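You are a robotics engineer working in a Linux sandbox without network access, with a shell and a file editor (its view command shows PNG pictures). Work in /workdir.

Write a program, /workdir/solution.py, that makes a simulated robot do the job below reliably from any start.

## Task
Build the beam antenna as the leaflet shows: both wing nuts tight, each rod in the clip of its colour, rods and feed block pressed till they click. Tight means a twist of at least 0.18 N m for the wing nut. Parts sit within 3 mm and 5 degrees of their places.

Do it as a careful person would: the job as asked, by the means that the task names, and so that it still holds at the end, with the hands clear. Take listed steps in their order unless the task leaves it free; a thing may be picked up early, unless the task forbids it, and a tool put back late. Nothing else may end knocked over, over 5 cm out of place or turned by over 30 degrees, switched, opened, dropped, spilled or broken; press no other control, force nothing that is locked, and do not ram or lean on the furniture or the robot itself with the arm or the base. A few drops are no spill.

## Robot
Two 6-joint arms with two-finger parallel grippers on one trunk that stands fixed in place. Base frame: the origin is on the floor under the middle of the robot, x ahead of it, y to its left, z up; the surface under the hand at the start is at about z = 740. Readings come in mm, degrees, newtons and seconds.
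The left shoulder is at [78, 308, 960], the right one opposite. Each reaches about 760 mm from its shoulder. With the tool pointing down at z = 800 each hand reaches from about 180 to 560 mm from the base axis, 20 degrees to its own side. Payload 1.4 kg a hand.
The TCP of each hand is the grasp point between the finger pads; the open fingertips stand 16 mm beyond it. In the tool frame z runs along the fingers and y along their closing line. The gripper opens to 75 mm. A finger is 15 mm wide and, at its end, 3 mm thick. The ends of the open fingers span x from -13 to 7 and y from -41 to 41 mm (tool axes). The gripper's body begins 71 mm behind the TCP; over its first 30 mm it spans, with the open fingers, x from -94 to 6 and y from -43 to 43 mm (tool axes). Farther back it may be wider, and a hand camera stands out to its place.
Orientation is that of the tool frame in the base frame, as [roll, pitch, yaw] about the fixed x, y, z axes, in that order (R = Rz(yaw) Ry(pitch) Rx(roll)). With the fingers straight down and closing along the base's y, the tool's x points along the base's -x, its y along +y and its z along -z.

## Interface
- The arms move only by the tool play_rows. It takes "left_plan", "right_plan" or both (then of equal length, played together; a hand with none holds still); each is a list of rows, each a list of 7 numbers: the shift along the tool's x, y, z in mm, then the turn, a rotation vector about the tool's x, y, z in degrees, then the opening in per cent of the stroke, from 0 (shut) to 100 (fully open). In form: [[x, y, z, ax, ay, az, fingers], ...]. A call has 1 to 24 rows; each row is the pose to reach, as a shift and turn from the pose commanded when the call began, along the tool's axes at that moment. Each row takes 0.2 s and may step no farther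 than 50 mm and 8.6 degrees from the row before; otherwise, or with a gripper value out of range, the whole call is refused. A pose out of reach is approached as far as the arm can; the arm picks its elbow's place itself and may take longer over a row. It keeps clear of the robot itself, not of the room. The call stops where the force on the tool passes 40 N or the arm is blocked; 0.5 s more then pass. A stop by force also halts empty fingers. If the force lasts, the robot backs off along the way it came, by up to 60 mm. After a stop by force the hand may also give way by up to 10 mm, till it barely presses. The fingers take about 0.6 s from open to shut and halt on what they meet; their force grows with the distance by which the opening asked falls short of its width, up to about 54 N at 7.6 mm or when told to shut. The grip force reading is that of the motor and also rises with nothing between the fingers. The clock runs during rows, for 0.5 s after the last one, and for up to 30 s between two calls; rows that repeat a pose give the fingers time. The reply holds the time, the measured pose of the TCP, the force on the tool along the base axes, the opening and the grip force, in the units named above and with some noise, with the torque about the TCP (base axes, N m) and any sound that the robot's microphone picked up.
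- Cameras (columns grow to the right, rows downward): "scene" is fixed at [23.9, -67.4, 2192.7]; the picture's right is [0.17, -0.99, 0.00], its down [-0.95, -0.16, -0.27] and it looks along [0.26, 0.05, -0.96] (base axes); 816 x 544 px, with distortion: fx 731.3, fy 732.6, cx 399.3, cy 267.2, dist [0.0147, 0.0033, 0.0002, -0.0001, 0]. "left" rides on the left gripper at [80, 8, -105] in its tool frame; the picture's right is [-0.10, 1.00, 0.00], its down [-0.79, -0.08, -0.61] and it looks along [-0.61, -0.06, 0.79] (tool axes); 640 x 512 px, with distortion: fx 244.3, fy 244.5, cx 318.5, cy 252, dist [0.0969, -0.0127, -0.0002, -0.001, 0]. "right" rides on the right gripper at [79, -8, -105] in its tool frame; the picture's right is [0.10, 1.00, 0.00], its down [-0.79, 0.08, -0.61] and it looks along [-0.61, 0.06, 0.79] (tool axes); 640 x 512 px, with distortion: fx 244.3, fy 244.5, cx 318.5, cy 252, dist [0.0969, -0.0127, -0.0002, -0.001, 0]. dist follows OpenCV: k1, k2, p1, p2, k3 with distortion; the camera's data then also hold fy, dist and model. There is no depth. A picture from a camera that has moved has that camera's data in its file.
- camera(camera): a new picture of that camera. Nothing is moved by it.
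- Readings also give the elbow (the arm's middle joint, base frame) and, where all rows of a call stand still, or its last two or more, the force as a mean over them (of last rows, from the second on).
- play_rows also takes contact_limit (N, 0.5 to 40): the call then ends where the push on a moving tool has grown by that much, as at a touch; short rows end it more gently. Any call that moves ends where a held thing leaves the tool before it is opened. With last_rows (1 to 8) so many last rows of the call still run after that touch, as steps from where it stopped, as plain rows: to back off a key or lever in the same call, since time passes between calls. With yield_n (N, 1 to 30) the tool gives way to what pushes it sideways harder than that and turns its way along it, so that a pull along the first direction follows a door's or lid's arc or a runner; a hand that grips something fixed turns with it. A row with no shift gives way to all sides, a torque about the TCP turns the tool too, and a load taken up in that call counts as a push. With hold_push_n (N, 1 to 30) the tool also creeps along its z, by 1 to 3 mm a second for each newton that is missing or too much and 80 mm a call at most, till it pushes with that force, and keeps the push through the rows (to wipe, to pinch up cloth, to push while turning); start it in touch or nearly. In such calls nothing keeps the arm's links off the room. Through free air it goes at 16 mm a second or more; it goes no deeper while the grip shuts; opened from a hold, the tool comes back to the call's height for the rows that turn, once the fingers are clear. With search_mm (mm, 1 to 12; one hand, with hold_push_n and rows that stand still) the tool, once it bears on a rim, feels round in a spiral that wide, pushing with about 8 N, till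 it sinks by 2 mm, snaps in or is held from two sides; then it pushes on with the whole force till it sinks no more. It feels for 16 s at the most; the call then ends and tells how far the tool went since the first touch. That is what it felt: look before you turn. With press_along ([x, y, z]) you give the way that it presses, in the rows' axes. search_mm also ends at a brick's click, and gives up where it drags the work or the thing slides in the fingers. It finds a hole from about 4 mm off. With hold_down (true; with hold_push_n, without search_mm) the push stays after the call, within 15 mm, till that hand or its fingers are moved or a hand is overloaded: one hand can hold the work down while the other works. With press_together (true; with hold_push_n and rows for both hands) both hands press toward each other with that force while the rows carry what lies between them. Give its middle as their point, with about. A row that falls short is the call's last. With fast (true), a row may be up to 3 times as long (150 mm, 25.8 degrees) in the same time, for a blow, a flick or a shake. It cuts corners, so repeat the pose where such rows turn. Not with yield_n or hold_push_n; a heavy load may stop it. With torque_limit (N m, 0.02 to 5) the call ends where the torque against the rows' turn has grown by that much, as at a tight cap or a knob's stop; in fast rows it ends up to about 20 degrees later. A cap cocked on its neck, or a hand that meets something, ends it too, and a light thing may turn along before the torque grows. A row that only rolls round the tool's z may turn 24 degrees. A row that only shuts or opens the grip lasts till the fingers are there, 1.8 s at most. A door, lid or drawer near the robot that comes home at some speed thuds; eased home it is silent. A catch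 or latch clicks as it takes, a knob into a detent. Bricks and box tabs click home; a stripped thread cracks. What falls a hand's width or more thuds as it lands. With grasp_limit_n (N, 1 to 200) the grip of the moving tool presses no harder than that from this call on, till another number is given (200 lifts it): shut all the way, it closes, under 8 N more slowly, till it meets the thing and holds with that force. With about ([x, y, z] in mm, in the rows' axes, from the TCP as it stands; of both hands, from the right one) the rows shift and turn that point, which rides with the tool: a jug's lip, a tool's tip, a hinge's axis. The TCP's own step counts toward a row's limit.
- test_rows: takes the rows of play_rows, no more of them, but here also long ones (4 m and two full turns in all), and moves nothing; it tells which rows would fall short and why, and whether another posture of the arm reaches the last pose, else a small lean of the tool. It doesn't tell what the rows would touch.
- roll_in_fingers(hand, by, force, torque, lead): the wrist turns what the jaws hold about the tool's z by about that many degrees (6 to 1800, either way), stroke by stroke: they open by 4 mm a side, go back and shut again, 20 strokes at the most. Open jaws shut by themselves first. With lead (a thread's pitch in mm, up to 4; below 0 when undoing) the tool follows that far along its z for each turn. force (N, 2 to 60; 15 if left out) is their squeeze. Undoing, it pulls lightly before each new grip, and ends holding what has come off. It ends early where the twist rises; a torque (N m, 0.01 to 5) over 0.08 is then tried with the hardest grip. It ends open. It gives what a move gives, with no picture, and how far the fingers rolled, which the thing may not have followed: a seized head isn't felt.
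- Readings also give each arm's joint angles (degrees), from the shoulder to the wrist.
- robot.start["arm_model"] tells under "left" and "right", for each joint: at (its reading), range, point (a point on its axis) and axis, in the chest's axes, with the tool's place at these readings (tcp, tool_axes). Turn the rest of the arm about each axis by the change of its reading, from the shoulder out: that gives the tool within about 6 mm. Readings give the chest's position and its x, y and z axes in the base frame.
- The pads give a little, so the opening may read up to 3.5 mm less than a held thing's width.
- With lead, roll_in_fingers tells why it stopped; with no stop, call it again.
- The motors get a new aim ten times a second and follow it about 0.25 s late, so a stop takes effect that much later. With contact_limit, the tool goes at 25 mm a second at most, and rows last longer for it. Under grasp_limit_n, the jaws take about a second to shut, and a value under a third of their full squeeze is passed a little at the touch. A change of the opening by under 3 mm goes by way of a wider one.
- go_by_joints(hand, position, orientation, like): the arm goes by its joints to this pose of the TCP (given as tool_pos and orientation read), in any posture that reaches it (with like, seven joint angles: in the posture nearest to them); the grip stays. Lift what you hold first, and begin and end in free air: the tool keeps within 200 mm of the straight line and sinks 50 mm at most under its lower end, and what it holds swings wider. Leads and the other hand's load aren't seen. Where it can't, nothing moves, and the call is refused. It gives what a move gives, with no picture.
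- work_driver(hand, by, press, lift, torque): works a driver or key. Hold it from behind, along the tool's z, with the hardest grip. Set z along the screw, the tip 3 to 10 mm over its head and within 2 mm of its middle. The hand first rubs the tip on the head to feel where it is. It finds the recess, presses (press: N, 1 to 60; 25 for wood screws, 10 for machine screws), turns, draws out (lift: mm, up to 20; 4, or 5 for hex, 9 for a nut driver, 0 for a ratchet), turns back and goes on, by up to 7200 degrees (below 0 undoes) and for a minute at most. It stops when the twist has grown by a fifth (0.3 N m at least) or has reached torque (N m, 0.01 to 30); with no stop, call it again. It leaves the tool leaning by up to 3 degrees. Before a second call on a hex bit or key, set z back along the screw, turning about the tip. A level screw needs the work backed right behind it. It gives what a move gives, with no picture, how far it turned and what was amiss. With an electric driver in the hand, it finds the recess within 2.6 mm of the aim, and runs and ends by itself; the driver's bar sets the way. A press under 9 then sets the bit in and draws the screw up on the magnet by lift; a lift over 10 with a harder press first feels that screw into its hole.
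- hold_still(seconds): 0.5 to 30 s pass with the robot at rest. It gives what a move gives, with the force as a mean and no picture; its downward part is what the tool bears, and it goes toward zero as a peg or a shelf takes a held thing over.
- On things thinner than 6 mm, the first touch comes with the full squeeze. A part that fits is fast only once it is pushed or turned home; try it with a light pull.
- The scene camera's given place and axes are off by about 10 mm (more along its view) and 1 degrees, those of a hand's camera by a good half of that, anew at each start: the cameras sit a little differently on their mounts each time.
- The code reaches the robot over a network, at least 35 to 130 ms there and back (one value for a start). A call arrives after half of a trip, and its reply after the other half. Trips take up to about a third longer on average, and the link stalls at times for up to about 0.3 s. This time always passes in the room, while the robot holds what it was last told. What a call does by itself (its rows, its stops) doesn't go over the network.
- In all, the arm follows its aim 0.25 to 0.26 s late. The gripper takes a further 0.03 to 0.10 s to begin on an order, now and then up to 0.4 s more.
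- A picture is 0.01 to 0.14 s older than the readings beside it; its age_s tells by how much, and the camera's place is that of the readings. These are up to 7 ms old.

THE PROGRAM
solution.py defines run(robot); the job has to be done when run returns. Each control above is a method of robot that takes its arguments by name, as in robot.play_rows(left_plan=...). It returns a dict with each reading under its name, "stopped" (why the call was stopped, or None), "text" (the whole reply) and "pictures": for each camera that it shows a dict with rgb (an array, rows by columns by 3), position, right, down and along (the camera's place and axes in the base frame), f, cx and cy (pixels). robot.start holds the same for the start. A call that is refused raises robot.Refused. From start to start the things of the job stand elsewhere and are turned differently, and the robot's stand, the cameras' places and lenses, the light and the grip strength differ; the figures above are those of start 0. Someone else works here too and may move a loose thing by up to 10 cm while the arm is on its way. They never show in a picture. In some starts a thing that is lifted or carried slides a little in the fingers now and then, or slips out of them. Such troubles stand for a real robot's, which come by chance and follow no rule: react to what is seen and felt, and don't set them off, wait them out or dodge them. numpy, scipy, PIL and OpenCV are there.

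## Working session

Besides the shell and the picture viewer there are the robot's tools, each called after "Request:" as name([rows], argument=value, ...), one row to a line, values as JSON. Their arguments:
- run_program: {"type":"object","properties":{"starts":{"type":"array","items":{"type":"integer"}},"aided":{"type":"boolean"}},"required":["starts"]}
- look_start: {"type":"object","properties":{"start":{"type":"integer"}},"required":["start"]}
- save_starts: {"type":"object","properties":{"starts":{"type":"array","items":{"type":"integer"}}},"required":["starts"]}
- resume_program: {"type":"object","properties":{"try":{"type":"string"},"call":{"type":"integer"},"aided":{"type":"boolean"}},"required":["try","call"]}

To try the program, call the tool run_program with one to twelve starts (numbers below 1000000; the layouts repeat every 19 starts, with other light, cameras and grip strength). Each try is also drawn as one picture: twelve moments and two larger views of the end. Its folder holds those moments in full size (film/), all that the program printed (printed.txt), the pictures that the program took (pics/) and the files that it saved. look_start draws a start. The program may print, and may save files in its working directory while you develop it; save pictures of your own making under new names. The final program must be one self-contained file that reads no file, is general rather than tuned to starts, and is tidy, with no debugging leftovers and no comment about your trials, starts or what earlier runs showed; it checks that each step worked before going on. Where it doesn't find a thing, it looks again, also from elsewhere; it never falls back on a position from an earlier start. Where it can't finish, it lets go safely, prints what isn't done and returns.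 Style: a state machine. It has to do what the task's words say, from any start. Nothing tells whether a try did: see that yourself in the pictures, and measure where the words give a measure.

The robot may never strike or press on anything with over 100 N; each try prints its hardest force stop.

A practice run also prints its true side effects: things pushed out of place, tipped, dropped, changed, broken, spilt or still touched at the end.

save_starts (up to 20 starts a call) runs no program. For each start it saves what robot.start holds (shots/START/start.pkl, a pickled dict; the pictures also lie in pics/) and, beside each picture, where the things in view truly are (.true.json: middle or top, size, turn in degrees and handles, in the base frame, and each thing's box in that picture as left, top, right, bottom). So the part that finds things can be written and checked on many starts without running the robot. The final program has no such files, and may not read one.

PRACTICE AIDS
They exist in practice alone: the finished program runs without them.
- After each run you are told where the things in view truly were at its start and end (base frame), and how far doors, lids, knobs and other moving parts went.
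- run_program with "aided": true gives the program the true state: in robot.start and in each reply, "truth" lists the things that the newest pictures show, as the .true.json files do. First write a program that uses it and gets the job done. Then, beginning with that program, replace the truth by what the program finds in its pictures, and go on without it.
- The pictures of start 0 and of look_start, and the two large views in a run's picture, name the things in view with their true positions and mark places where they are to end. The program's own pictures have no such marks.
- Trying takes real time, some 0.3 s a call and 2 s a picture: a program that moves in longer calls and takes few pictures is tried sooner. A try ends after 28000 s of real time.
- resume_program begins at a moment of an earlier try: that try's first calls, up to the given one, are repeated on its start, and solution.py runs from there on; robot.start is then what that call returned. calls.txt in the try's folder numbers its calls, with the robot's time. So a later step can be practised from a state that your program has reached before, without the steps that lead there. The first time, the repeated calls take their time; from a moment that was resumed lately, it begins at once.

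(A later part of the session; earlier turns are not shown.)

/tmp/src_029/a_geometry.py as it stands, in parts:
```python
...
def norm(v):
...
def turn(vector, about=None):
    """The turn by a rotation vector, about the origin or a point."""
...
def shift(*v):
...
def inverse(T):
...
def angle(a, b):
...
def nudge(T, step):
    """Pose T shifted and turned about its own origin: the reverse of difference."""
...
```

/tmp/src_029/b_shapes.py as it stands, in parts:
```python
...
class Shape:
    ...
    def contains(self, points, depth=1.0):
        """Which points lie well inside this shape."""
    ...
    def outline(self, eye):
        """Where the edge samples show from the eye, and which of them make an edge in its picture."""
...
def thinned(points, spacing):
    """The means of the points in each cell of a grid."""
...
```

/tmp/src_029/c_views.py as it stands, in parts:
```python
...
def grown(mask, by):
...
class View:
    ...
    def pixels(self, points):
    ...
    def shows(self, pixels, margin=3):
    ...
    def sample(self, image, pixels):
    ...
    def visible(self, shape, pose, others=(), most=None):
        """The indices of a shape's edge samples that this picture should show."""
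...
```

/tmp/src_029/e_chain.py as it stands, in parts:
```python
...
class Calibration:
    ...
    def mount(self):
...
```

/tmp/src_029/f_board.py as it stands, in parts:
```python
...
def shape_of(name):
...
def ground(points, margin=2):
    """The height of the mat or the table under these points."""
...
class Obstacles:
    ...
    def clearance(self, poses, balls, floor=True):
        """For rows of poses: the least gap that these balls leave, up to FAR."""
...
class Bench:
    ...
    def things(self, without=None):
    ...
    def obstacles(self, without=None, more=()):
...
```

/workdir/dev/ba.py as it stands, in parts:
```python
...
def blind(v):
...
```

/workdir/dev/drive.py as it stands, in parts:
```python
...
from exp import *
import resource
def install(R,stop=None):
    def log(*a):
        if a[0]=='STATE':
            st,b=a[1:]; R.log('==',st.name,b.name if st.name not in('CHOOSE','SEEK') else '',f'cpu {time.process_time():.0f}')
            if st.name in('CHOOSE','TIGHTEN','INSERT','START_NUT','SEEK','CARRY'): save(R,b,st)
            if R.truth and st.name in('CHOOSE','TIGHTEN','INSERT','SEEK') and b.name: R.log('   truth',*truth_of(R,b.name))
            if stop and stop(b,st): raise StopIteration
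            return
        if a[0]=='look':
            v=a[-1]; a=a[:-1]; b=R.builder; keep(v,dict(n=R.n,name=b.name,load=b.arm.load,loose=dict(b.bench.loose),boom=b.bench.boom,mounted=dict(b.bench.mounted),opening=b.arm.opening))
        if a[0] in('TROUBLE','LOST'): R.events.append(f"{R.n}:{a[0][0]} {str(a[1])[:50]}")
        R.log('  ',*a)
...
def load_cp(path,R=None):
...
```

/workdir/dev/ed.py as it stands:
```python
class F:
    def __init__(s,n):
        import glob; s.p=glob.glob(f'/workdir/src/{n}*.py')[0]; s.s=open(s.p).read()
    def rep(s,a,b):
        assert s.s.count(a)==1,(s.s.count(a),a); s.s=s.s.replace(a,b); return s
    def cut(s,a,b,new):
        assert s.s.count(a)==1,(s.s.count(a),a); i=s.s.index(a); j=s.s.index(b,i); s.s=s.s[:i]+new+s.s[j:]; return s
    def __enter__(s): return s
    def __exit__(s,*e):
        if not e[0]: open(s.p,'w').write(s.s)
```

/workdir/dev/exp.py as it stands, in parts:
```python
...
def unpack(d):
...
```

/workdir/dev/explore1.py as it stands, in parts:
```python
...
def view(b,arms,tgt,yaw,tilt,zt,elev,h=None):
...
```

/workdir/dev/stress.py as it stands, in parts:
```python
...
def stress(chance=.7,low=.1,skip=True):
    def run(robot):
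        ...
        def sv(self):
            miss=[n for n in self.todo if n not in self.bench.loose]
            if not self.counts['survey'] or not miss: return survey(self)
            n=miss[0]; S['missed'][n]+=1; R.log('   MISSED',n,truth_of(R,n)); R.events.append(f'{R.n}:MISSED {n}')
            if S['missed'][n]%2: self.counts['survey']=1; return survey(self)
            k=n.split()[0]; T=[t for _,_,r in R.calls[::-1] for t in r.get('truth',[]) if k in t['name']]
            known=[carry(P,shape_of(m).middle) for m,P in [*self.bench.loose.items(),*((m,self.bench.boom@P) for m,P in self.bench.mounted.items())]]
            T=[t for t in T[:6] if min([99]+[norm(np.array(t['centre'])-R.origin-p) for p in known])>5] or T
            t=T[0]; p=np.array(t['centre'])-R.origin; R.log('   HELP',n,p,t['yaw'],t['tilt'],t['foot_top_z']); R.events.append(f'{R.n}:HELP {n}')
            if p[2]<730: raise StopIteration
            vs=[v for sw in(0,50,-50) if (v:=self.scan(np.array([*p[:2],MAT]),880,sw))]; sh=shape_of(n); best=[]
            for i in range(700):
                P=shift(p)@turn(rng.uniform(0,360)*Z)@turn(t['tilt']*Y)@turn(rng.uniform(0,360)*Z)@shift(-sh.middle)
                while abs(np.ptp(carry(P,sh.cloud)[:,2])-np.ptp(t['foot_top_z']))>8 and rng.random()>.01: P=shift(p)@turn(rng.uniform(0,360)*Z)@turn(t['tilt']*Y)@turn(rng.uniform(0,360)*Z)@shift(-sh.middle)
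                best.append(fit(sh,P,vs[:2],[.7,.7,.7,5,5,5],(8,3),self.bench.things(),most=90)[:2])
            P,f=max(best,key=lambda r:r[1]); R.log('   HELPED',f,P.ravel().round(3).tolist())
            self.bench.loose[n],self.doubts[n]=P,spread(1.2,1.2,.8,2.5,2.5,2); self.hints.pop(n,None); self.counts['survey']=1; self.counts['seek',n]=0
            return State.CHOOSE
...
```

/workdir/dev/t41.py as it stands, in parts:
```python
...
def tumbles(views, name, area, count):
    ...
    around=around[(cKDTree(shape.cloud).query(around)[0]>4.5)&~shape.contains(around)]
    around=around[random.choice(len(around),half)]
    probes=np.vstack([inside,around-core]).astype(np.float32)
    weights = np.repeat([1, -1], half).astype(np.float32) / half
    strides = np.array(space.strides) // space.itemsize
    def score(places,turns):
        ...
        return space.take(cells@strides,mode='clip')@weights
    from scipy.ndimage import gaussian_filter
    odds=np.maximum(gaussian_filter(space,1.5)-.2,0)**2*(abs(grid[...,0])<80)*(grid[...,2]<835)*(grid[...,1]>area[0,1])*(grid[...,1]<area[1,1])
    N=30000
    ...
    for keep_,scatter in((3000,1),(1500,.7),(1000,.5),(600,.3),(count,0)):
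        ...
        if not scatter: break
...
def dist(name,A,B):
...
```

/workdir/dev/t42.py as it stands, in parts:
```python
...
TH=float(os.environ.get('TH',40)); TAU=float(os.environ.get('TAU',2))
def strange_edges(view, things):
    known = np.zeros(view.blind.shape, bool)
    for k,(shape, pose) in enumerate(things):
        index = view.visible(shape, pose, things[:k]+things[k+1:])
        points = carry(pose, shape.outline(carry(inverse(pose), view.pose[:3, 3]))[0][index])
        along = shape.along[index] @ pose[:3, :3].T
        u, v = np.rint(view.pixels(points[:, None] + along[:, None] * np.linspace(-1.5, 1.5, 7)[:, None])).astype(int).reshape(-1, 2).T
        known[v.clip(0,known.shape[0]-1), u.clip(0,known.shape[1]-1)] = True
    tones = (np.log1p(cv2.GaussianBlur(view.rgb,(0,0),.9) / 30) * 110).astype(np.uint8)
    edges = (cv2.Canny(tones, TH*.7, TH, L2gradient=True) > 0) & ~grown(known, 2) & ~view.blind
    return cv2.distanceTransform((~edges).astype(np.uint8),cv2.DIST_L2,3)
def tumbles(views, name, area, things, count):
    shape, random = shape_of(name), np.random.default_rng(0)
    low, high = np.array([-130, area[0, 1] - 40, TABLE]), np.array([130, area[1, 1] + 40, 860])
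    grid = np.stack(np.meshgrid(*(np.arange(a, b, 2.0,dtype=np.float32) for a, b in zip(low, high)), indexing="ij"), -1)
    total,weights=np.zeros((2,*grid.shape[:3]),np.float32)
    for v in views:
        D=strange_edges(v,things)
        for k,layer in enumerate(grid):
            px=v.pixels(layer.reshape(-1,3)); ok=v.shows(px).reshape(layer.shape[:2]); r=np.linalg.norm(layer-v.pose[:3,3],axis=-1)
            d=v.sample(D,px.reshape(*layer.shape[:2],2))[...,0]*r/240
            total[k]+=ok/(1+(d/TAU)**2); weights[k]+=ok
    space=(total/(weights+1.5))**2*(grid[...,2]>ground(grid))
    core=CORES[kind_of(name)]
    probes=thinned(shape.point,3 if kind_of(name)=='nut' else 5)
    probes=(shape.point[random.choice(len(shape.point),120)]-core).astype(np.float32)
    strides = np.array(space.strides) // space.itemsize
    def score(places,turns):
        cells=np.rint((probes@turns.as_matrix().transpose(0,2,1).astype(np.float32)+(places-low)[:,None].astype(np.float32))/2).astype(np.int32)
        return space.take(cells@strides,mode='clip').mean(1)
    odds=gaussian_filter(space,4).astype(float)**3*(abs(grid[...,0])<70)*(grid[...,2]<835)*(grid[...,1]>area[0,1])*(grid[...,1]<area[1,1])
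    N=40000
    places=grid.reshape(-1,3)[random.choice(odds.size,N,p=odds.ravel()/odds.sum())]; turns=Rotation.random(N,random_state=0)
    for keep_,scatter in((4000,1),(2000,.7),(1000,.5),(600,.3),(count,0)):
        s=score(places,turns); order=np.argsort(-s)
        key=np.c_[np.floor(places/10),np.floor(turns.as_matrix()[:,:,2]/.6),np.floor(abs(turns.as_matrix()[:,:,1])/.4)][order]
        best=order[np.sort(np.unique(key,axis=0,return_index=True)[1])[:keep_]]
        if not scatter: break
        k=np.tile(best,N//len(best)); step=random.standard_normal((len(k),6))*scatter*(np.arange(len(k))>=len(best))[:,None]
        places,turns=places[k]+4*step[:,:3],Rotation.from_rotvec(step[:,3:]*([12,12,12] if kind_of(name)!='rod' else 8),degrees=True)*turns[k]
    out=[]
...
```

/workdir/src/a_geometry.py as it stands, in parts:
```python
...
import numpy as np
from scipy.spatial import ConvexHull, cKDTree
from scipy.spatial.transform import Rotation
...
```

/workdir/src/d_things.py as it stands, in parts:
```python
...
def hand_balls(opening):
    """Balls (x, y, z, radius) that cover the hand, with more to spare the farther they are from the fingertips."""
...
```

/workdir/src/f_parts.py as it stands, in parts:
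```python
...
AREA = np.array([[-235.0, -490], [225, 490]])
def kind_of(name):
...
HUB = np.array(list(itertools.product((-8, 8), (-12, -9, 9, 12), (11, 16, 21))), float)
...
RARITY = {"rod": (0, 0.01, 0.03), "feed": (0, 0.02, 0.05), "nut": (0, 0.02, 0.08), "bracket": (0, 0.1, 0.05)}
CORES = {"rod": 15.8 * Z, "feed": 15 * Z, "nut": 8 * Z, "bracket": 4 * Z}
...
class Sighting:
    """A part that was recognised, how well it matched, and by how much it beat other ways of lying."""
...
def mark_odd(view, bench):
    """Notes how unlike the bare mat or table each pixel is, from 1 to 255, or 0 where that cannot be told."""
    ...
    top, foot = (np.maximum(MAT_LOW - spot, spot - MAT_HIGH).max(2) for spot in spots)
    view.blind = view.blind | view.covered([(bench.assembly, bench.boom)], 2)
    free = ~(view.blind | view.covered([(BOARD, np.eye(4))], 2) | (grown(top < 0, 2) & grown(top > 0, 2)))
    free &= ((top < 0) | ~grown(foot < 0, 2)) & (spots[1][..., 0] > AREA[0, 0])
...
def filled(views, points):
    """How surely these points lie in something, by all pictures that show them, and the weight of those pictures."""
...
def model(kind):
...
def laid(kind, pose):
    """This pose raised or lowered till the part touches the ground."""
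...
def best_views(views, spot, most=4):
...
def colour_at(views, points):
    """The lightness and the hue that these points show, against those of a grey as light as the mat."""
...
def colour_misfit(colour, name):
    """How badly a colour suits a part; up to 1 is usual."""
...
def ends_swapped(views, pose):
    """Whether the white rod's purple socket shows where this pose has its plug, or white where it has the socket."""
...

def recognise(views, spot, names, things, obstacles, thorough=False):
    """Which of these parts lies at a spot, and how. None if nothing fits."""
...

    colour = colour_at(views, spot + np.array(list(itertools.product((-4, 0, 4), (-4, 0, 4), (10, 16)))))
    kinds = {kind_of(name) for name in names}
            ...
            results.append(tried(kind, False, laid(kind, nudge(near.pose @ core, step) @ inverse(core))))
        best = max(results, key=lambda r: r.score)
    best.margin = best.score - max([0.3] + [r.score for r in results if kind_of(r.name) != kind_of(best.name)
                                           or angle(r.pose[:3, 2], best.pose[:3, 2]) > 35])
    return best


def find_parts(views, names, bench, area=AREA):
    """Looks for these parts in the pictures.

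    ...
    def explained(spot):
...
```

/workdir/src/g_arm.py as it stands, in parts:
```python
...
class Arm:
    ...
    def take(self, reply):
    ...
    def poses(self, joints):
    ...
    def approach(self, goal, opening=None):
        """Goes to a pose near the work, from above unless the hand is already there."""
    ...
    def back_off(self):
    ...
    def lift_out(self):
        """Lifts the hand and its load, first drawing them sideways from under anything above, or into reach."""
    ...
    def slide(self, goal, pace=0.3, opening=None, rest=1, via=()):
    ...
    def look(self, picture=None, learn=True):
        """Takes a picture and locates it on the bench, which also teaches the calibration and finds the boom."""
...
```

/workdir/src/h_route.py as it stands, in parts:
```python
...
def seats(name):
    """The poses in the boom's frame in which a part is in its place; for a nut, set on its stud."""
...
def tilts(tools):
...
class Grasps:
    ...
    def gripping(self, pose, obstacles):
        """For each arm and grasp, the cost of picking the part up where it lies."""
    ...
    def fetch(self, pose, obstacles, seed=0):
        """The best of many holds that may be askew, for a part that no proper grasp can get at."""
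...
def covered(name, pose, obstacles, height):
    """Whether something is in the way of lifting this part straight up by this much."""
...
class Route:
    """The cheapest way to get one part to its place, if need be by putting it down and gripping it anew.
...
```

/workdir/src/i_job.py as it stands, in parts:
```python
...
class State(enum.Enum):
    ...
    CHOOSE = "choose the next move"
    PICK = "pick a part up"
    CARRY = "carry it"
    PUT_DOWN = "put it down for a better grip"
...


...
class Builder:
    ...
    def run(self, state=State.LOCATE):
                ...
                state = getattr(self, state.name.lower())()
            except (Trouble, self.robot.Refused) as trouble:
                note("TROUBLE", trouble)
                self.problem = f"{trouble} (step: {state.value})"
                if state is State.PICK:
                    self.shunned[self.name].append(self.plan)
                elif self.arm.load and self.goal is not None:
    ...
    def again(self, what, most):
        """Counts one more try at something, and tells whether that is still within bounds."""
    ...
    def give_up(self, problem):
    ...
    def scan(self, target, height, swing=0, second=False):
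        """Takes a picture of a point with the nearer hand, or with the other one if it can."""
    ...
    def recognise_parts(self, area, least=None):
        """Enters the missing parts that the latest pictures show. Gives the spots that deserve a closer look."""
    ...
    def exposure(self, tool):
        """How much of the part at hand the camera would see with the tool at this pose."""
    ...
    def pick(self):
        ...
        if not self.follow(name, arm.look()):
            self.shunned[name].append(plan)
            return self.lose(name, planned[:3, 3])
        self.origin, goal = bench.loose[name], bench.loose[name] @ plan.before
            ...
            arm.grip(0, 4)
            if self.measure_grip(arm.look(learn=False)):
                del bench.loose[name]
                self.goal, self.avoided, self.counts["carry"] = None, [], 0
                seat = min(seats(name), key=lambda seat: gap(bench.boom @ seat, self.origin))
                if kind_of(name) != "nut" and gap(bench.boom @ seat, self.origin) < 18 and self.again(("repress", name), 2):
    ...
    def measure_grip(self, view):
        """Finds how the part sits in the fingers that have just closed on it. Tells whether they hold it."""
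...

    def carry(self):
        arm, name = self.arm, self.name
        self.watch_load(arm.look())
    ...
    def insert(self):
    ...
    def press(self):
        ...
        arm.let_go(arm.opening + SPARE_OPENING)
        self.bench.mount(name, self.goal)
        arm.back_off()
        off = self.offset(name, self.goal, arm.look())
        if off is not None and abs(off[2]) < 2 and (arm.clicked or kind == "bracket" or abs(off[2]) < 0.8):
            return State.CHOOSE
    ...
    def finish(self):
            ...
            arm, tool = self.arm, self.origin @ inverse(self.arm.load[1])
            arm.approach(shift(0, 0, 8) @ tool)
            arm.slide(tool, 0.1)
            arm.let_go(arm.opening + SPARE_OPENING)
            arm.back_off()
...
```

```bash
cd /workdir/dev; cat > t43.py <<'EOF'
from t42 import *
def judge(views,name,pose,things,obstacles):
    kind=kind_of(name)
    w=np.array([v.shows(v.pixels(carry(pose,thinned(shape_of(name).cloud,14)))).mean()/max(norm(v.pose[:3,3]-pose[:3,3]),130) for v in views])
    views=[views[k] for k in np.argsort(-w)[:4]]
    pose,found,_=fit(shape_of(name),pose,views,[3,3,3,8,8,8],(10,4,2),things,most=90)
    inside = carry(pose, thinned(model(kind).cloud, 5))
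    colour = colour_at(views, carry(pose, HUB) if kind in ("rod", "feed") else inside)
    misfit=colour_misfit(colour,name)
    touch = min(pose[2, 3] - laid(kind, pose)[2, 3], obstacles.tree.query(inside, distance_upper_bound=20)[0].min())
    buried = np.any([shape.contains(carry(inverse(place), inside)) for shape, place in things], axis=0).mean()
    hidden = 1 - max(exposure(model(kind), pose, view.pose[:3, 3], things) for view in views)
    flaws = np.maximum([abs(touch) - 1.5, misfit - 1.3, buried - 0.04, hidden - 0.4], 0) * [0.03, 0.15, 1, 0.7]
    return found-flaws.sum(),found,pose,flaws
if __name__=='__main__':
 for c in pickle.load(open('perched.pkl','rb'))[int(sys.argv[1])::2]:
    vs=[unpack(d) for d in c['views']]; b=c['bench']; n=c['name']; t0=time.time(); things=b.things(); ob=b.obstacles()
    for v in vs: bl=v.blind; mark_odd(v,b); v.blind=bl
    area=np.clip([c['near'][:2]-150,c['near'][:2]+150],*AREA)
    P,s,score=tumbles(vs,n,area,things,150); R=[judge(vs,n,T,things,ob) for T in P]; rng=np.random.default_rng(0); core=shift(CORES[kind_of(n)])
    def tell(R):
        R.sort(key=lambda r:-r[0]); other=next((r for r in R if dist(n,r[2],R[0][2])[0]>8 or dist(n,r[2],R[0][2])[1]>35),R[-1])
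        print(c['tag'],n,round(time.time()-t0),'best %.2f %.2f'%R[0][:2],np.round(dist(n,R[0][2],c['P'])),R[0][3],'other %.2f %.2f'%other[:2],np.round(dist(n,other[2],c['P'])),flush=True)
    tell(R)
    for it in range(3):
        R.sort(key=lambda r:-r[0])
        for k in rng.choice([0,0,0,1,1,2,3,4,5,6,7,8],50):
            T=R[k][2]@core@turn(np.eye(3)[{'rod':1,'feed':rng.integers(3)}.get(kind_of(n),rng.choice([0,0,1,2]))]*rng.choice([0,30,-30,60,-60,90,-90,180]))
            R.append(judge(vs,n,nudge(T,rng.standard_normal(6)*[2,2,2,3,3,3])@inverse(core),things,ob))
    tell(R); r=judge(vs,n,c['P'],things,ob); print('   true %.2f %.2f'%r[:2],r[3])
EOF
export TH=70 TAU=1.3; (python t43.py 0 > /tmp/a.txt & python t43.py 1 > /tmp/b.txt; wait); cat /tmp/[ab].txt
```

```text
031_start38:113 nut 2 17 best 0.69 0.70 [0. 1.] [0.01 0.   0.   0.  ] other 0.45 0.45 [ 4. 46.]
031_start38:113 nut 2 30 best 0.69 0.70 [0. 1.] [0.01 0.   0.   0.  ] other 0.45 0.45 [ 4. 47.]
   true 0.67 0.68 [0.01 0.   0.   0.  ]
031_start38:480 brown 17 best 0.49 0.52 [  1. 179.] [0.03 0.   0.   0.  ] other 0.42 0.42 [  3. 118.]
031_start38:480 brown 29 best 0.69 0.69 [0. 1.] [0. 0. 0. 0.] other 0.54 0.54 [  0. 103.]
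   true 0.68 0.68 [0. 0. 0. 0.]
031_start40:213 nut 2 10 best 0.66 0.68 [0. 1.] [0.01 0.   0.   0.  ] other 0.31 0.36 [  5. 107.]
031_start40:213 nut 2 21 best 0.67 0.68 [0. 0.] [0.01 0.   0.   0.  ] other 0.37 0.39 [  7. 172.]
   true 0.66 0.68 [0.02 0.   0.   0.  ]
031_start42:61 bracket 17 best 0.57 0.57 [1. 4.] [0. 0. 0. 0.] other 0.55 0.55 [  3. 178.]
031_start42:61 bracket 32 best 0.60 0.60 [1. 3.] [0. 0. 0. 0.] other 0.57 0.57 [  2. 176.]
   true 0.52 0.53 [0. 0. 0. 0.]
031_start38:306 white 18 best 0.59 0.59 [30. 58.] [0. 0. 0. 0.] other 0.31 0.34 [29. 89.]
031_start38:306 white 34 best 0.59 0.59 [30. 58.] [0. 0. 0. 0.] other 0.38 0.38 [30. 89.]
   true 0.22 0.22 [0. 0. 0. 0.]
031_start40:67 bracket 18 best 0.65 0.65 [0. 0.] [0. 0. 0. 0.] other 0.34 0.38 [ 6. 69.]
031_start40:67 bracket 30 best 0.65 0.65 [0. 0.] [0. 0. 0. 0.] other 0.57 0.63 [  4. 180.]
   true 0.64 0.64 [0. 0. 0. 0.]
031_start40:735 green 14 best 0.35 0.37 [  4. 111.] [0.   0.   0.03 0.  ] other 0.34 0.34 [ 18. 109.]
031_start40:735 green 26 best 0.65 0.65 [1. 8.] [0. 0. 0. 0.] other 0.46 0.46 [ 6. 73.]
   true 0.63 0.63 [0. 0. 0. 0.]
031_start42:321 white 16 best 0.67 0.68 [1. 1.] [0.01 0.   0.   0.  ] other 0.56 0.57 [  1. 176.]
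031_start42:321 white 29 best 0.67 0.68 [1. 1.] [0.01 0.   0.   0.  ] other 0.56 0.57 [  1. 176.]
   true 0.67 0.68 [0.01 0.   0.   0.  ]
```

```bash
cd /workdir/dev; cp -r ../src /tmp/src_031; cat > /tmp/e1.py <<'EOF'
import sys; sys.path.insert(0,'/workdir/dev')
from ed import F
with F('f_parts') as f:
    f.rep("    view.blind = view.blind | view.covered([(bench.assembly, bench.boom)], 2)\n",
          "    view.behind_hand, view.blind = view.blind, view.blind | view.covered([(bench.assembly, bench.boom)], 2)\n")
    f.cut("def recognise(views, spot","    colour = colour_at(views, spot +",'''def judge(views, kind, pose, doubt, names, things, obstacles):
    """Fits a part of this kind from a first pose, and tells which of these parts it would be, and how likely."""
    pose = fit(model(kind), pose, views, doubt, (10, 3), things, most=110)[0]
    inside = carry(pose, thinned(model(kind).cloud, 5))
    colour = colour_at(views, carry(pose, HUB) if kind in ("rod", "feed") else inside)
    misfit, name = min((colour_misfit(colour, name), name) for name in names if kind_of(name) == kind)
    pose, found, _ = fit(shape_of(name), pose, views, [1, 1, 1, 4, 4, 3], (3, 2), things, most=110)
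    touch = min(pose[2, 3] - laid(kind, pose)[2, 3], obstacles.tree.query(inside, distance_upper_bound=20)[0].min())
    buried = np.any([shape.contains(carry(inverse(place), inside)) for shape, place in things], axis=0).mean()
    hidden = 1 - max((exposure(model(kind), pose, view.pose[:3, 3], things) for view in views), default=0)
    flaws = np.maximum([abs(touch) - 1.5, misfit - 1.3, buried - 0.04, hidden - 0.4], 0) @ [0.03, 0.15, 1, 0.7]
    flaws += RARITY[kind][np.searchsorted((40, 135), angle(pose[:3, 2], Z))]
    if name == "white":
        flaws += 0.1 * ends_swapped(views, pose)
    return Sighting(name.split()[0], pose, found - flaws)


def winner(results):
    """The best of these sightings, with its margin over those of other parts or other ways of lying."""
    best = max(results, key=lambda r: r.score)
    best.margin = best.score - max([0.3] + [r.score for r in results if kind_of(r.name) != kind_of(best.name)
                                           or angle(r.pose[:3, 2], best.pose[:3, 2]) > 35])
    return best


def recognise(views, spot, names, things, obstacles, thorough=False):
    """Which of these parts lies on the ground at a spot, and how. None if nothing fits."""
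    def tried(kind, flat, pose):
        seen = judge(views, kind, pose, [3, 3, 0.6, 1, 1, 5] if flat else [3, 3, 2, 6, 6, 5], names, things, obstacles)
        seen.score -= 0.6 * max(0, 0.55 - filled(views, carry(seen.pose, thinned(model(kind).cloud, 5)))[0].mean())
        return seen

''')
    f.cut("        best = max(results, key=lambda r: r.score)\n    best.margin = best.score - max([0.3] + [r.score for r in results if kind_of(r.name) != kind_of(best.name)\n                                           or angle(r.pose[:3, 2], best.pose[:3, 2]) > 35])\n    return best\n\n\ndef find_parts","def find_parts","        best = winner(results)\n    return best\n\n\n")
open('/workdir/src/f_parts.py','a').write('''

def strange_edges(view, things):
    """The same picture with the boom in sight, in which it is edges that no known thing explains that stand out."""
    view, known = copy.copy(view), np.zeros(view.blind.shape, bool)
    view.blind = view.behind_hand
    for k, (shape, pose) in enumerate(things):
        index = view.visible(shape, pose, things[:k] + things[k + 1:])
        points = shape.outline(carry(inverse(pose), view.pose[:3, 3]))[0][index]
        points = np.vstack([points + step * shape.along[index] for step in np.linspace(-1.5, 1.5, 7)])
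        u, v = np.rint(view.pixels(carry(pose, points))).astype(int).T
        known[v.clip(0, len(known) - 1), u.clip(0, len(known[0]) - 1)] = True
    tones = (110 * np.log1p(cv2.GaussianBlur(view.rgb, (0, 0), 0.9) / 30)).astype(np.uint8)
    plain = (cv2.Canny(tones, 50, 70, L2gradient=True) == 0) | grown(known, 2) | view.blind
    distance = cv2.distanceTransform(plain.astype(np.uint8), cv2.DIST_L2, 3)
    view.odd = ((1 + 254 / (1 + (distance / TAU) ** 2)) * ~view.blind).astype(np.uint8)
    return view


def tumbles(views, name, low, high, count):
    """So many poses at any slant, with the core in this box, that put most of a part's edges on what stands out."""
    random, core, corner = np.random.default_rng(0), CORES[kind_of(name)], low - [60, 40, 20]
    grid = np.stack(np.meshgrid(*map(np.arange, corner, high + [60, 40, 26], [2] * 3), indexing="ij"), -1)
    space = np.array([filled(views, layer)[0] * (layer[..., 2] > ground(layer)) for layer in grid], np.float32) ** POW
    odds = (gaussian_filter(space, 4).astype(float) ** 3 * ((grid > low) & (grid < high)).all(-1)).ravel()
    places = grid.reshape(-1, 3)[random.choice(len(odds), 48000, p=odds / odds.sum())]
    turns, probes = Rotation.random(len(places), random), random.choice(shape_of(name).point, 120) - core
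    for scatter, kept in ((0, 4000), (1, 2000), (0.7, 1000), (0.5, 600), (0.3, count)):
        parents = np.arange(48000) % len(places)
        steps = random.normal(0, scatter, (len(parents), 6)) * (np.arange(len(parents)) >= len(places))[:, None]
        places, turns = places[parents] + 4 * steps[:, :3], Rotation.from_rotvec(10 * steps[:, 3:], True) * turns[parents]
        axes = turns.as_matrix()
        cells = np.array([np.rint(((axes @ probe + places - corner) / 2)).astype(np.int32) for probe in probes])
        order = np.argsort(-space.take(cells @ (np.array(space.strides) // space.itemsize), mode="clip").sum(0))
        sorts = np.floor(np.c_[places / 10, axes[:, :, 2] / 0.6, abs(axes[:, :, 1]) / 0.4])[order]
        best = order[np.sort(np.unique(sorts, axis=0, return_index=True)[1])[:kept]]
        places, turns = places[best], turns[best]
    return [shift(place) @ turn(vector) @ shift(-core) for place, vector in zip(places, turns.as_rotvec(True))]


def find_fallen(views, name, bench, area, likely):
    """Looks for a part that has fallen onto the boom or leans against it, perhaps at one of these likely poses."""
    def tried(pose):
        near = best_views(views, carry(pose, CORES[kind]) - 12 * Z)
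        return judge(near, kind, pose, [3, 3, 3, 8, 8, 8], [name], things, obstacles)

    kind, things, obstacles, random = kind_of(name), bench.things(), bench.obstacles(), np.random.default_rng(0)
    views, core = [strange_edges(view, things) for view in views], shift(CORES[kind])
    ends = np.clip(area[:, 1], -280, 280) + [-10, 10]
    starts = tumbles(views, name, np.array([-70, ends[0], MAT + 8]), np.array([70, ends[1], 835]), 150)
    results = [tried(pose) for pose in (*likely, *starts)]
    for rank in random.choice([0, 0, 0, 1, 1, 2, 3, 4, 5, 6, 7, 8], 150):
        pose = sorted(results, key=lambda r: -r.score)[rank].pose @ core
        roll = random.choice([0, 30, -30, 60, -60, 90, -90, 180]) * (Y if kind == "rod" else random.choice([X, X, Y, Z]))
        results.append(tried(nudge(pose @ turn(roll), random.normal(0, [2, 2, 2, 3, 3, 3])) @ inverse(core)))
    return winner(results)
''')
with F('a_geo') as f: f.rep("from scipy.spatial import ConvexHull","from scipy.ndimage import gaussian_filter\nfrom scipy.spatial import ConvexHull")
EOF
python /tmp/e1.py; cat > t44.py <<'EOF'
from t41 import *
import load
load.TAU=float(os.environ.get('TAU',2)); load.POW=float(os.environ.get('POW',1))
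tumbles=load.tumbles
for c in pickle.load(open(os.environ.get('CASES','perched.pkl'),'rb')):
    vs=[unpack(d) for d in c['views']][:int(os.environ.get('NV',9))]; b=c['bench']; n=c['name']; t0=time.time(); things=b.things()
    for v in vs: mark_odd(v,b)
    area=np.clip([c['near'][:2]-150,c['near'][:2]+150],*AREA)
    if 'rank' in sys.argv:
        ends = np.clip(area[:, 1], -280, 280) + [-10, 10]
        P=tumbles([strange_edges(v,things) for v in vs], n, np.array([-70, ends[0], MAT + 8]), np.array([70, ends[1], 835]), 300)
        D=np.array([dist(n,T,c['P']) for T in P]); print(c['tag'],n,round(time.time()-t0),np.flatnonzero((D[:,0]<7)&(D[:,1]<25))[:4],np.flatnonzero(D[:,0]<7)[:4],flush=True)
    else:
        r=find_fallen(vs,n,b,area,[]); print(c['tag'],n,round(time.time()-t0),'%.2f %.2f'%(r.score,r.margin),np.round(dist(n,r.pose,c['P'])),flush=True)
EOF
(TAU=2 POW=1 python t44.py rank > /tmp/a.txt & TAU=2 POW=2 python t44.py rank > /tmp/b.txt; wait;TAU=3.5 POW=1 python t44.py rank > /tmp/c.txt & TAU=3.5 POW=2 python t44.py rank > /tmp/d.txt; wait); for i in a b c d; do cat /tmp/$i.txt; echo; done
```

```text
031_start38:113 nut 2 5 [ 77 119 168 187] [ 77 119 168 187]
031_start38:306 white 6 [] []
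031_start38:480 brown 6 [] []
031_start40:67 bracket 6 [0 1 2 3] [0 1 2 3]
031_start40:213 nut 2 6 [] []
031_start40:735 green 6 [  1  29 129 152] [ 1 29 39 43]
031_start42:61 bracket 6 [] []
031_start42:321 white 6 [0 1 2 3] [0 1 2 3]

031_start38:113 nut 2 6 [] []
031_start38:306 white 6 [] []
031_start38:480 brown 6 [] []
031_start40:67 bracket 6 [0 1 2 3] [0 1 2 3]
031_start40:213 nut 2 6 [] []
031_start40:735 green 6 [0 1 2 6] [0 1 2 6]
031_start42:61 bracket 6 [] []
031_start42:321 white 6 [0 1 5 9] [0 1 2 5]

031_start38:113 nut 2 6 [ 55 130 135 136] [ 55 130 135 136]
031_start38:306 white 6 [] []
031_start38:480 brown 6 [] []
031_start40:67 bracket 6 [0 1 2 3] [0 1 2 3]
031_start40:213 nut 2 6 [] []
031_start40:735 green 5 [ 5 28 39 43] [ 5 28 39 43]
031_start42:61 bracket 5 [] []
031_start42:321 white 4 [0 1 2 4] [0 1 2 3]

031_start38:113 nut 2 6 [137 139 196 214] [137 139 196 206]
031_start38:306 white 6 [] []
031_start38:480 brown 6 [] [210]
031_start40:67 bracket 6 [0 1 2 3] [0 1 2 3]
031_start40:213 nut 2 6 [] []
031_start40:735 green 5 [  0   8  28 120] [ 0  8 10 12]
031_start42:61 bracket 5 [] []
031_start42:321 white 4 [0 4 8 9] [0 1 2 3]
```

```bash
cd /workdir/dev; cat > /tmp/e2.py <<'EOF'
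import sys; sys.path.insert(0,'/workdir/dev')
from ed import F
with F('f_parts') as f:
    f.cut("def strange_edges","    for k, (shape, pose) in enumerate(things):",'''def strange_edges(view, things):
    """For each pixel, the distance to the nearest edge that no known thing explains."""
    known = np.zeros(view.blind.shape, bool)
''')
    f.cut("    distance = cv2.distanceTransform","    odds = ",'''    return cv2.distanceTransform(plain.astype(np.uint8), cv2.DIST_L2, 3)


def tumbles(views, name, things, low, high, count):
    """So many poses at any slant, with the core in this box, that put most of a part's edges on strange ones."""
    random, core, corner = np.random.default_rng(0), CORES[kind_of(name)], low - [60, 40, 20]
    grid = np.stack(np.meshgrid(*map(np.arange, corner, high + [60, 40, 26], [2] * 3), indexing="ij"), -1)
    total, counts = np.zeros((2, *grid.shape[:3]), np.float32)
    for view in views:
        distances = strange_edges(view, things)
        for k, layer in enumerate(grid):
            pixels, scale = view.pixels(layer), np.linalg.norm(layer - view.pose[:3, 3], axis=2) / view.lens[0, 0]
            shown = view.shows(pixels.reshape(-1, 2)).reshape(scale.shape)
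            total[k] += shown / (1 + (view.sample(distances, pixels)[..., 0] * scale / 1.3) ** 2)
            counts[k] += shown
    space = (total / (counts + 1.5)) ** 2 * (grid[..., 2] > ground(grid))
''')
    f.rep("    views, core = [strange_edges(view, things) for view in views], shift(CORES[kind])\n    ends = np.clip(area[:, 1], -280, 280) + [-10, 10]\n    starts = tumbles(views, name, np",
    """    views, core, ends = list(map(copy.copy, views)), shift(CORES[kind]), np.clip(area[:, 1], -280, 280) + [-10, 10]
    for view in views:
        view.blind, view.odd = view.behind_hand, (~view.behind_hand).astype(np.uint8)
    starts = tumbles(views, name, things, np""")
EOF
python /tmp/e2.py; python - <<'EOF'
import re
s=open('/workdir/dev/t44.py').read()
s=s.replace("P=tumbles([strange_edges(v,things) for v in vs], n, np","for v in vs: v.blind=v.behind_hand\n        P=tumbles(vs, n, things, np")
open('/workdir/dev/t44.py','w').write(s)
EOF
(python t44.py > /tmp/a.txt & NV=6 python t44.py > /tmp/b.txt; wait); for i in a b; do cat /tmp/$i.txt; echo; done
```

```text
031_start38:113 nut 2 39 0.67 0.24 [0. 1.]
031_start38:306 white 38 0.40 0.10 [30. 58.]
031_start38:480 brown 35 0.69 0.19 [0. 1.]
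031_start40:67 bracket 32 0.65 0.12 [0. 1.]
031_start40:213 nut 2 32 0.68 0.34 [0. 0.]
031_start40:735 green 34 0.66 0.20 [2. 7.]
031_start42:61 bracket 40 0.48 0.01 [1. 3.]
031_start42:321 white 37 0.65 0.23 [1. 1.]

031_start38:113 nut 2 37 0.68 0.25 [0. 2.]
031_start38:306 white 38 0.73 0.31 [30. 58.]
031_start38:480 brown 34 0.73 0.17 [1. 1.]
031_start40:67 bracket 31 0.65 0.11 [0. 1.]
031_start40:213 nut 2 29 0.48 0.01 [36. 57.]
031_start40:735 green 28 0.69 0.12 [2. 7.]
031_start42:61 bracket 38 0.48 0.01 [ 1. 15.]
031_start42:321 white 36 0.70 0.22 [1. 1.]
```

```bash
cd /workdir/dev; cat > /tmp/e3.py <<'EOF'
import sys; sys.path.insert(0,'/workdir/dev')
from ed import F
with F('f_parts') as f:
    f.rep("    flaws += RARITY[kind][np.searchsorted((40, 135), angle(pose[:3, 2], Z))]\n","")
    f.rep("""        seen.score -= 0.6 * max(0, 0.55 - filled(views, carry(seen.pose, thinned(model(kind).cloud, 5)))[0].mean())
""","""        empty = max(0, 0.55 - filled(views, carry(seen.pose, thinned(model(kind).cloud, 5)))[0].mean())
        seen.score -= 0.6 * empty + RARITY[kind][np.searchsorted((40, 135), angle(seen.pose[:3, 2], Z))]
""")
    f.rep("""            if not wanted or explained(spot):
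                continue
            seen = recognise(best_views(views, spot), spot,""","""            if not wanted or explained(spot) or not (near := best_views(views, spot)):
                continue
            seen = recognise(near, spot,""")
with F('i_job') as f:
    f.cut("    def recognise_parts","        for name, seen in found.items():",'''    def recognise_parts(self, area, least=None, fallen=None):
        """Enters the missing parts that the latest pictures show. Gives the spots that deserve a closer look.

        A part that may have fallen is also looked for on top of the boom.
        """
        missing = [name for name in self.todo if name not in self.bench.loose]
        found, doubtful = find_parts(self.views, missing, self.bench, area)
        if fallen in missing and not (fallen in found and found[fallen].sure):
            seen = find_fallen(self.views, fallen, self.bench, area, self.bench.boom @ seats(fallen))
            if seen.score > max(0.45, found[fallen].score if fallen in found else 0):
                found[fallen] = seen
''')
    f.rep("        doubtful = self.recognise_parts(AREA)\n","        doubtful = self.recognise_parts(AREA, fallen=self.name)\n")
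    f.cut("        for height, least, looks in (","        self.hints = {key",'''        for height, least, fallen, looks in (
                (865, None, None, [(0, 0, 0, False), (0, 0, 55, False)]),
                (865, None, name, [(-70, 70, 0, False), (70, 70, -30, False), (70, -70, 0, False), (-70, -70, 30, False)]),
                (835, 0.5, name, [(0, 0, -55, False), (0, 0, 20, False), (0, 0, 0, True)])):
            for x, y, swing, second in looks:
                target = (near if x else self.hints[name]) + [x, y, 0]
                above = max(0, target[2] - MAT - 15)
                self.scan(np.array([*np.clip(target[:2], *AREA), MAT + above]), height + above, swing, second)
            self.recognise_parts(area, least, fallen if self.name else None)
            if name in self.bench.loose:
                break
''')
EOF
python /tmp/e3.py; cat > t45.py <<'EOF'
from drive import *
b,st=load_cp('/workdir/runs/031_start41/cp/140.pkl'); n='nut 2'; P=b.bench.loose[n]; G=b.grasps['nut']
r=Route(G,b.bench,n); print(covered(n,P,r.now,9),covered(n,P,r.now,4),G.gripping(P,r.now).min()); c=carry(P,shape_of(n).cloud); print(c.min(0),c.max(0))
for s in range(4): p=G.fetch(P,r.now,s); print(p.cost,p.width,p.opening,p.arm and tilts(P@p.before))
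EOF
python t45.py
```

```text
True False inf
[  9.17 118.83 751.83] [ 31.73 151.14 766.25]
inf 0.0 0.0 None
inf 0.0 0.0 None
inf 0.0 0.0 None
inf 0.0 0.0 None
```

```bash
cd /workdir/dev; cat > /tmp/e4.py <<'EOF'
import sys; sys.path.insert(0,'/workdir/dev')
from ed import F
with F('h_route') as f:
    f.rep('''    """A cost for tool poses, and the ways to and from them, that grows as the hand comes near other things."""
    balls = hand_balls(round(opening))
''','''    """A cost for tool poses, and the ways to and from them, that grows as the hand comes near other things.

    It is infinite where the closing fingers would take hold of something else too.
    """
    balls, closed = hand_balls(round(opening)), hand_balls(max(0, round(opening - SPARE_OPENING)))
''')
    f.rep('''obstacles.clearance(tools, rest))
''','''obstacles.clearance(tools, rest))
    gaps *= obstacles.clearance(tools, closed[abs(closed[:, 2]) < 10], False) > 0
''')
EOF
python /tmp/e4.py; cat > t45.py <<'EOF'
from drive import *
b,st=load_cp('/workdir/runs/031_start40/cp/807.pkl'); n='green'; P=b.bench.loose[n]; G=b.grasps['rod']
r=Route(G,b.bench,n); p=r.pick(); print(p.cost,p.width,p.opening,p.arm and tilts(P@p.before),carry(p.before,(0,0,12)))
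EOF
python t45.py; cat t18.py
```

```text
2.1244518756866455 28 40.0 4.328963438634112 [ 2.43  0.   23.8 ]
import re
from t14 import *
def sim(bench,arms,G,n,coming=(),away=None):
    out=''
    for hop in range(4):
        r=Route(G[kind_of(n)],bench,n,coming,away); p=r.pick()
        if not np.isfinite(p.cost): return out+'!pick',False
        fetch=p.before is not p.after and not np.allclose(p.before,p.after) or p.width<7
        out+=f"{p.cost:.1f}{p.arm.side[0]}{'F' if fetch else ''}{p.width:.0f}/{tilts(bench.loose[n]@p.before):.0f}e{p.arm.solve(bench.loose[n]@p.before)[0,2]:.0f}"
        p.arm.opening=p.width-1; d=r.destination(p.arm,inverse(p.after),bench.loose[n],.4+hop*.7)[1:]
        if d[0] is None: return out+'!dest',False
        if d[1]: return out+f">{tilts(d[0]@p.after):.0f}e{p.arm.solve(d[0]@p.after)[0,2]:.0f}",True
        P=d[0]; k=kind_of(n); best=settled(k,P)
        bench.loose[n]=best; out+=f"@{P[0,3]:.0f},{P[1,3]:.0f}{'s' if best[2,2]<.5 else ''} "
        if coming or away is not None: return out,True
    return out+'!loop',False
if __name__=='__main__':
  for s in map(int,sys.argv[1:]):
    bench,arms=setup(s); t0=time.time(); G={k:Grasps(k,arms) for k in RESTS}; out=[]
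    for i,n in enumerate(ORDER):
        for j,o in enumerate(ORDER[i+1:],i+1):
            P=bench.loose[o]
            if i and norm((P-bench.boom@seats(n)[0])[:2,3])>280: continue
            g=G[kind_of(o)]; now=g.gripping(P,bench.obstacles(o)).min(); ob=bench.obstacles(o,upcoming(bench,[n])); then=g.gripping(P,ob).min()+(np.inf if covered(o,P,ob,SKY) else 0)
            if then>2 or then>now+.8: out.append(f"[{o}:{now:.1f}>{then:.1f} {sim(bench,arms,G,o,ORDER[i:j])[0]}]")
        o,ok=sim(bench,arms,G,n)
        if not ok or '@' in o or float(o[:3])>1.5 or min(map(int,re.findall(r'e(\d+)',o)))<50: out.append(f"{n}:{o}")
        bench.mount(n,seats(n)[0]@shift(0,0,-6.2*('nut' in n)))
    print(s,round(time.time()-t0),*out,flush=True)
```

```bash
cd /workdir/dev; cat > /tmp/e5.py <<'EOF'
import sys; sys.path.insert(0,'/workdir/dev')
from ed import F
with F('i_job') as f:
    f.rep("except (Trouble, self.robot.Refused) as trouble:","except Exception as trouble:")
    f.cut("            if self.measure_grip(arm.look(learn=False)):","        self.shunned[name].append(plan)\n        arm.let_go",'''            if self.measure_grip(arm.look(learn=False)):
                del bench.loose[name]
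                return State.LIFT
''')
    f.rep('''    def carry(self):
''','''    def lift(self):
        """Lifts the part, unless it only needs pressing home, or has clicked in and would take the boom along."""
        arm, name, boom = self.arm, self.name, self.bench.boom
        self.goal, self.avoided, self.counts["carry"] = None, [], 0
        seat = min(seats(name), key=lambda seat: gap(boom @ seat, self.origin))
        if kind_of(name) != "nut" and gap(boom @ seat, self.origin) < 18 and self.again(("repress", name), 2):
            self.goal, self.taps, self.aside, arm.clicked = seat, 0, np.zeros(6), False
            return State.PRESS
        if self.counts["click", name] and self.origin[2, 3] > BOOM_TOP - 5:
            return self.give_up(f"the {name} has clicked in, but does not sit right")
        arm.lift_out()
        return State.CARRY

    def carry(self):
''')
    f.rep('''    CARRY = "carry it"''','''    LIFT = "lift it"
    CARRY = "carry it"''')
    f.rep('''    PICK = "pick a part up"''','''    PICK = "take hold of a part"''')
    f.rep("                if state is State.PICK:\n","                if state in (State.PICK, State.LIFT):\n")
    f.rep('''        self.bench.mount(name, self.goal)
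        arm.back_off()
''','''        self.bench.mount(name, self.goal)
        self.counts["click", name] += arm.clicked
        arm.back_off()
''')
    f.rep('''            arm.approach(shift(0, 0, 8) @ tool)
            arm.slide(tool, 0.1)
''','''            if gap(arm.pose, tool) > 3:
                arm.approach(shift(0, 0, 8) @ tool)
                arm.slide(tool, 0.1)
''')
EOF
python /tmp/e5.py; python - <<'EOF'
s=open('/workdir/dev/drive.py').read()
s=s.replace("import resource\n","import resource\nclass Stop(BaseException): pass\n").replace("StopIteration","Stop")
s=s.replace("        if a[0] in('TROUBLE','LOST')","        if a[0]=='TROUBLE' and not isinstance(a[1],Trouble): R.log(traceback.format_exc()); R.events.insert(0,f'{R.n}:CRASH {a[1]!r}')\n        if a[0] in('TROUBLE','LOST')")
open('/workdir/dev/drive.py','w').write(s)
s=open('/workdir/dev/stress.py').read().replace("StopIteration","Stop"); open('/workdir/dev/stress.py','w').write(s)
EOF
(python t18.py 0 1 2 3 4 5 6 7 8 9 > /tmp/a.txt 2>&1 & python t18.py 10 11 12 13 14 15 16 17 18 > /tmp/b.txt 2>&1; wait); cat /tmp/a.txt /tmp/b.txt | cut -c1-330
```

```text
0 6 yellow:1.9r28/30e74>30e94 green:1.1l20/10e61@-116,16 0.0r20/0e85>0e74
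1 9 [brown:inf>inf 3.1lF6/44e54@-74,-43 ] black:1.6l20/0e75@-173,194 0.6r20/30e97>30e52 red:2.7r28/51e101>40e56 orange:1.2l20/0e105@-173,194 0.2r20/20e81>20e70 green:1.6l20/10e49@-173,194 0.2r20/20e81>20e75 blue:2.0r28/20e119>20e51
2 14 [orange:3.6>3.6 3.8lF6/30e49@-133,10s ] nut 1:1.6r32/20e69@-173,194 0.2l32/20e101>20e61 brown:2.2l28/20e69@-173,194 0.4r20/10e91>10e67 orange:2.4r28/50e122>40e70 yellow:2.3r28/30e47>30e74
3 9 nut 1:1.4r32/20e128@-153,66 0.0l32/0e83>0e84 white:1.2r20/40e44>40e101 [blue:0.0>inf 1.0r20/0e116@42,-259 ] green:1.0l20/10e76@-116,16 0.0r20/0e98>0e78
4 10 [nut 1:inf>inf 4.1lF3/34e46@-66,47 ] [green:0.0>inf 1.2l20/0e70@-177,63 ] brown:1.6l20/50e46>50e81 [blue:0.0>inf 1.2r20/0e65@-154,-72 ] orange:2.0l28/0e100@-173,194 0.4r20/30e67>30e74 yellow:2.6r28/40e51>40e54
5 10 nut 1:1.0r32/0e59@-175,-84 0.0l32/0e70>0e79 black:1.7l28/20e61>20e88 feed:1.1r20/10e141@-175,-84 0.0l20/10e88>10e72 green:1.0l20/0e94@-154,-72 0.0r20/0e109>0e68
6 17 red:5.4r28/21e50@-155,-310s 2.5l28/50e123@-154,-72 0.0l20/10e118>10e72 orange:5.8l28/31e97@-136,-176s 2.5r28/50e111@-156,-266 0.0l20/10e77>10e66
7 12 black:4.1l28/2e99@-133,10s 2.5r28/50e134@-95,-24 0.0l20/10e72>10e75 brown:4.8l28/22e65@-166,-82s 3.0r28/40e139>50e96 yellow:1.9r28/30e72>30e94 green:1.0l20/0e93@-165,14 0.0r20/0e102>0e74
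8 8 nut 2:2.1l12/30e81>30e97 white:2.3r28/10e131@-68,-51 0.0r20/10e112>10e71 red:1.9r28/30e65>30e94 green:2.4r28/51e63>40e81 blue:4.0r28/1e91@-135,-255s 2.4r28/50e141>40e70
9 20 [nut 1:2.8>2.8 3.1lF3/33e55@-124,-69 ] black:4.1l28/8e109@-131,243s 2.5l28/50e128>40e81 feed:1.2r20/0e130@-175,-84 0.2l20/20e94>20e70 brown:1.2l20/40e45>40e94 red:2.2r28/40e72>40e65 orange:4.1l28/1e126@-142,-72s 2.4r28/50e145>40e82 [blue:0.2>inf 1.4r20/30e65@-156,-266 ] green:1.5l20/20e61@-177,-56 0.0r20/10e104>10e65
10 17 [nut 1:inf>inf 4.3rF9/16e112@-60,-28s ] white:4.7r28/32e52@-136,-111s 2.5l28/50e127@-62,-62 0.0l20/10e65>10e75 feed:1.2r30/10e69@-146,80 0.0l20/10e120>10e72 brown:4.6l28/2e130@-135,-18s 2.9l28/50e142@-87,268 0.4l20/10e123>10e65 yellow:4.7r28/19e126@-165,-89s 2.3r28/50e146>40e100
11 6 yellow:1.4r20/50e48>50e139 green:1.1l20/10e60@-116,16 0.0r20/0e98>0e78
12 11 [nut 2:3.5>3.5 3.0lF3/32e59@-125,225 ] black:2.8l28/40e64>40e67 green:1.6l20/10e106@-173,194 0.0r20/10e76>10e77
13 9 [brown:0.7>inf 2.7l20/40e54@-105,233 ] nut 2:1.8r32/40e60@-175,-84 0.2l32/20e94>20e70 white:1.3r20/0e105@-175,-94 0.2l20/20e83>20e61 yellow:2.4r28/30e57@-156,-266 0.4r20/30e132>30e63 green:2.1l28/10e59@-154,-72 0.4r20/30e86>30e74
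14 8 [feed:0.5>2.2 2.5r20/50e62@-64,-17 ] brown:3.0l28/40e59@-74,-43 0.7r20/40e97>40e71 red:0.8r20/30e48>30e64 [blue:0.6>2.0 2.4r28/40e67@-156,-266 ]
15 12 [yellow:inf>inf 2.6rF6/19e75@-142,-72s ] nut 1:1.1l32/40e46>40e115 nut 2:3.3l32/0e129@-47,64s 1.3l32/40e85>50e122 brown:2.2l28/40e71>40e64 yellow:2.3r28/50e150>40e81 green:2.5l28/49e120@-143,-1 0.0r20/10e95>10e72
16 10 [nut 2:inf>inf 3.2rF3/42e59@-125,225 ] [brown:inf>inf 3.1lF6/39e51@-175,303 ] [orange:0.1>inf 1.3l20/10e57@-153,206 ] black:1.7l20/10e69@-154,67 0.6r20/30e118>30e52 green:1.6l20/10e49@-173,194 0.2r20/20e81>20e75
17 10 [brown:0.8>inf 2.8r20/50e49@-94,-58 ] [feed:0.8>inf 2.3l20/40e64@-75,201 ] red:1.9r28/30e71>30e75 green:1.4l20/30e63@-173,-48 0.0r20/10e126>10e77 blue:2.8r28/50e53@-156,-266 0.0r20/10e124>10e76
18 10 nut 1:2.2r12/12e131@-146,80 0.2l32/20e88>20e65 [green:1.0>inf 3.1l28/40e58@-177,63 ] white:2.4r28/30e68@-166,-82 0.4l20/30e81>30e59 orange:1.4l20/0e119@-173,194 0.4r20/30e67>30e74
```

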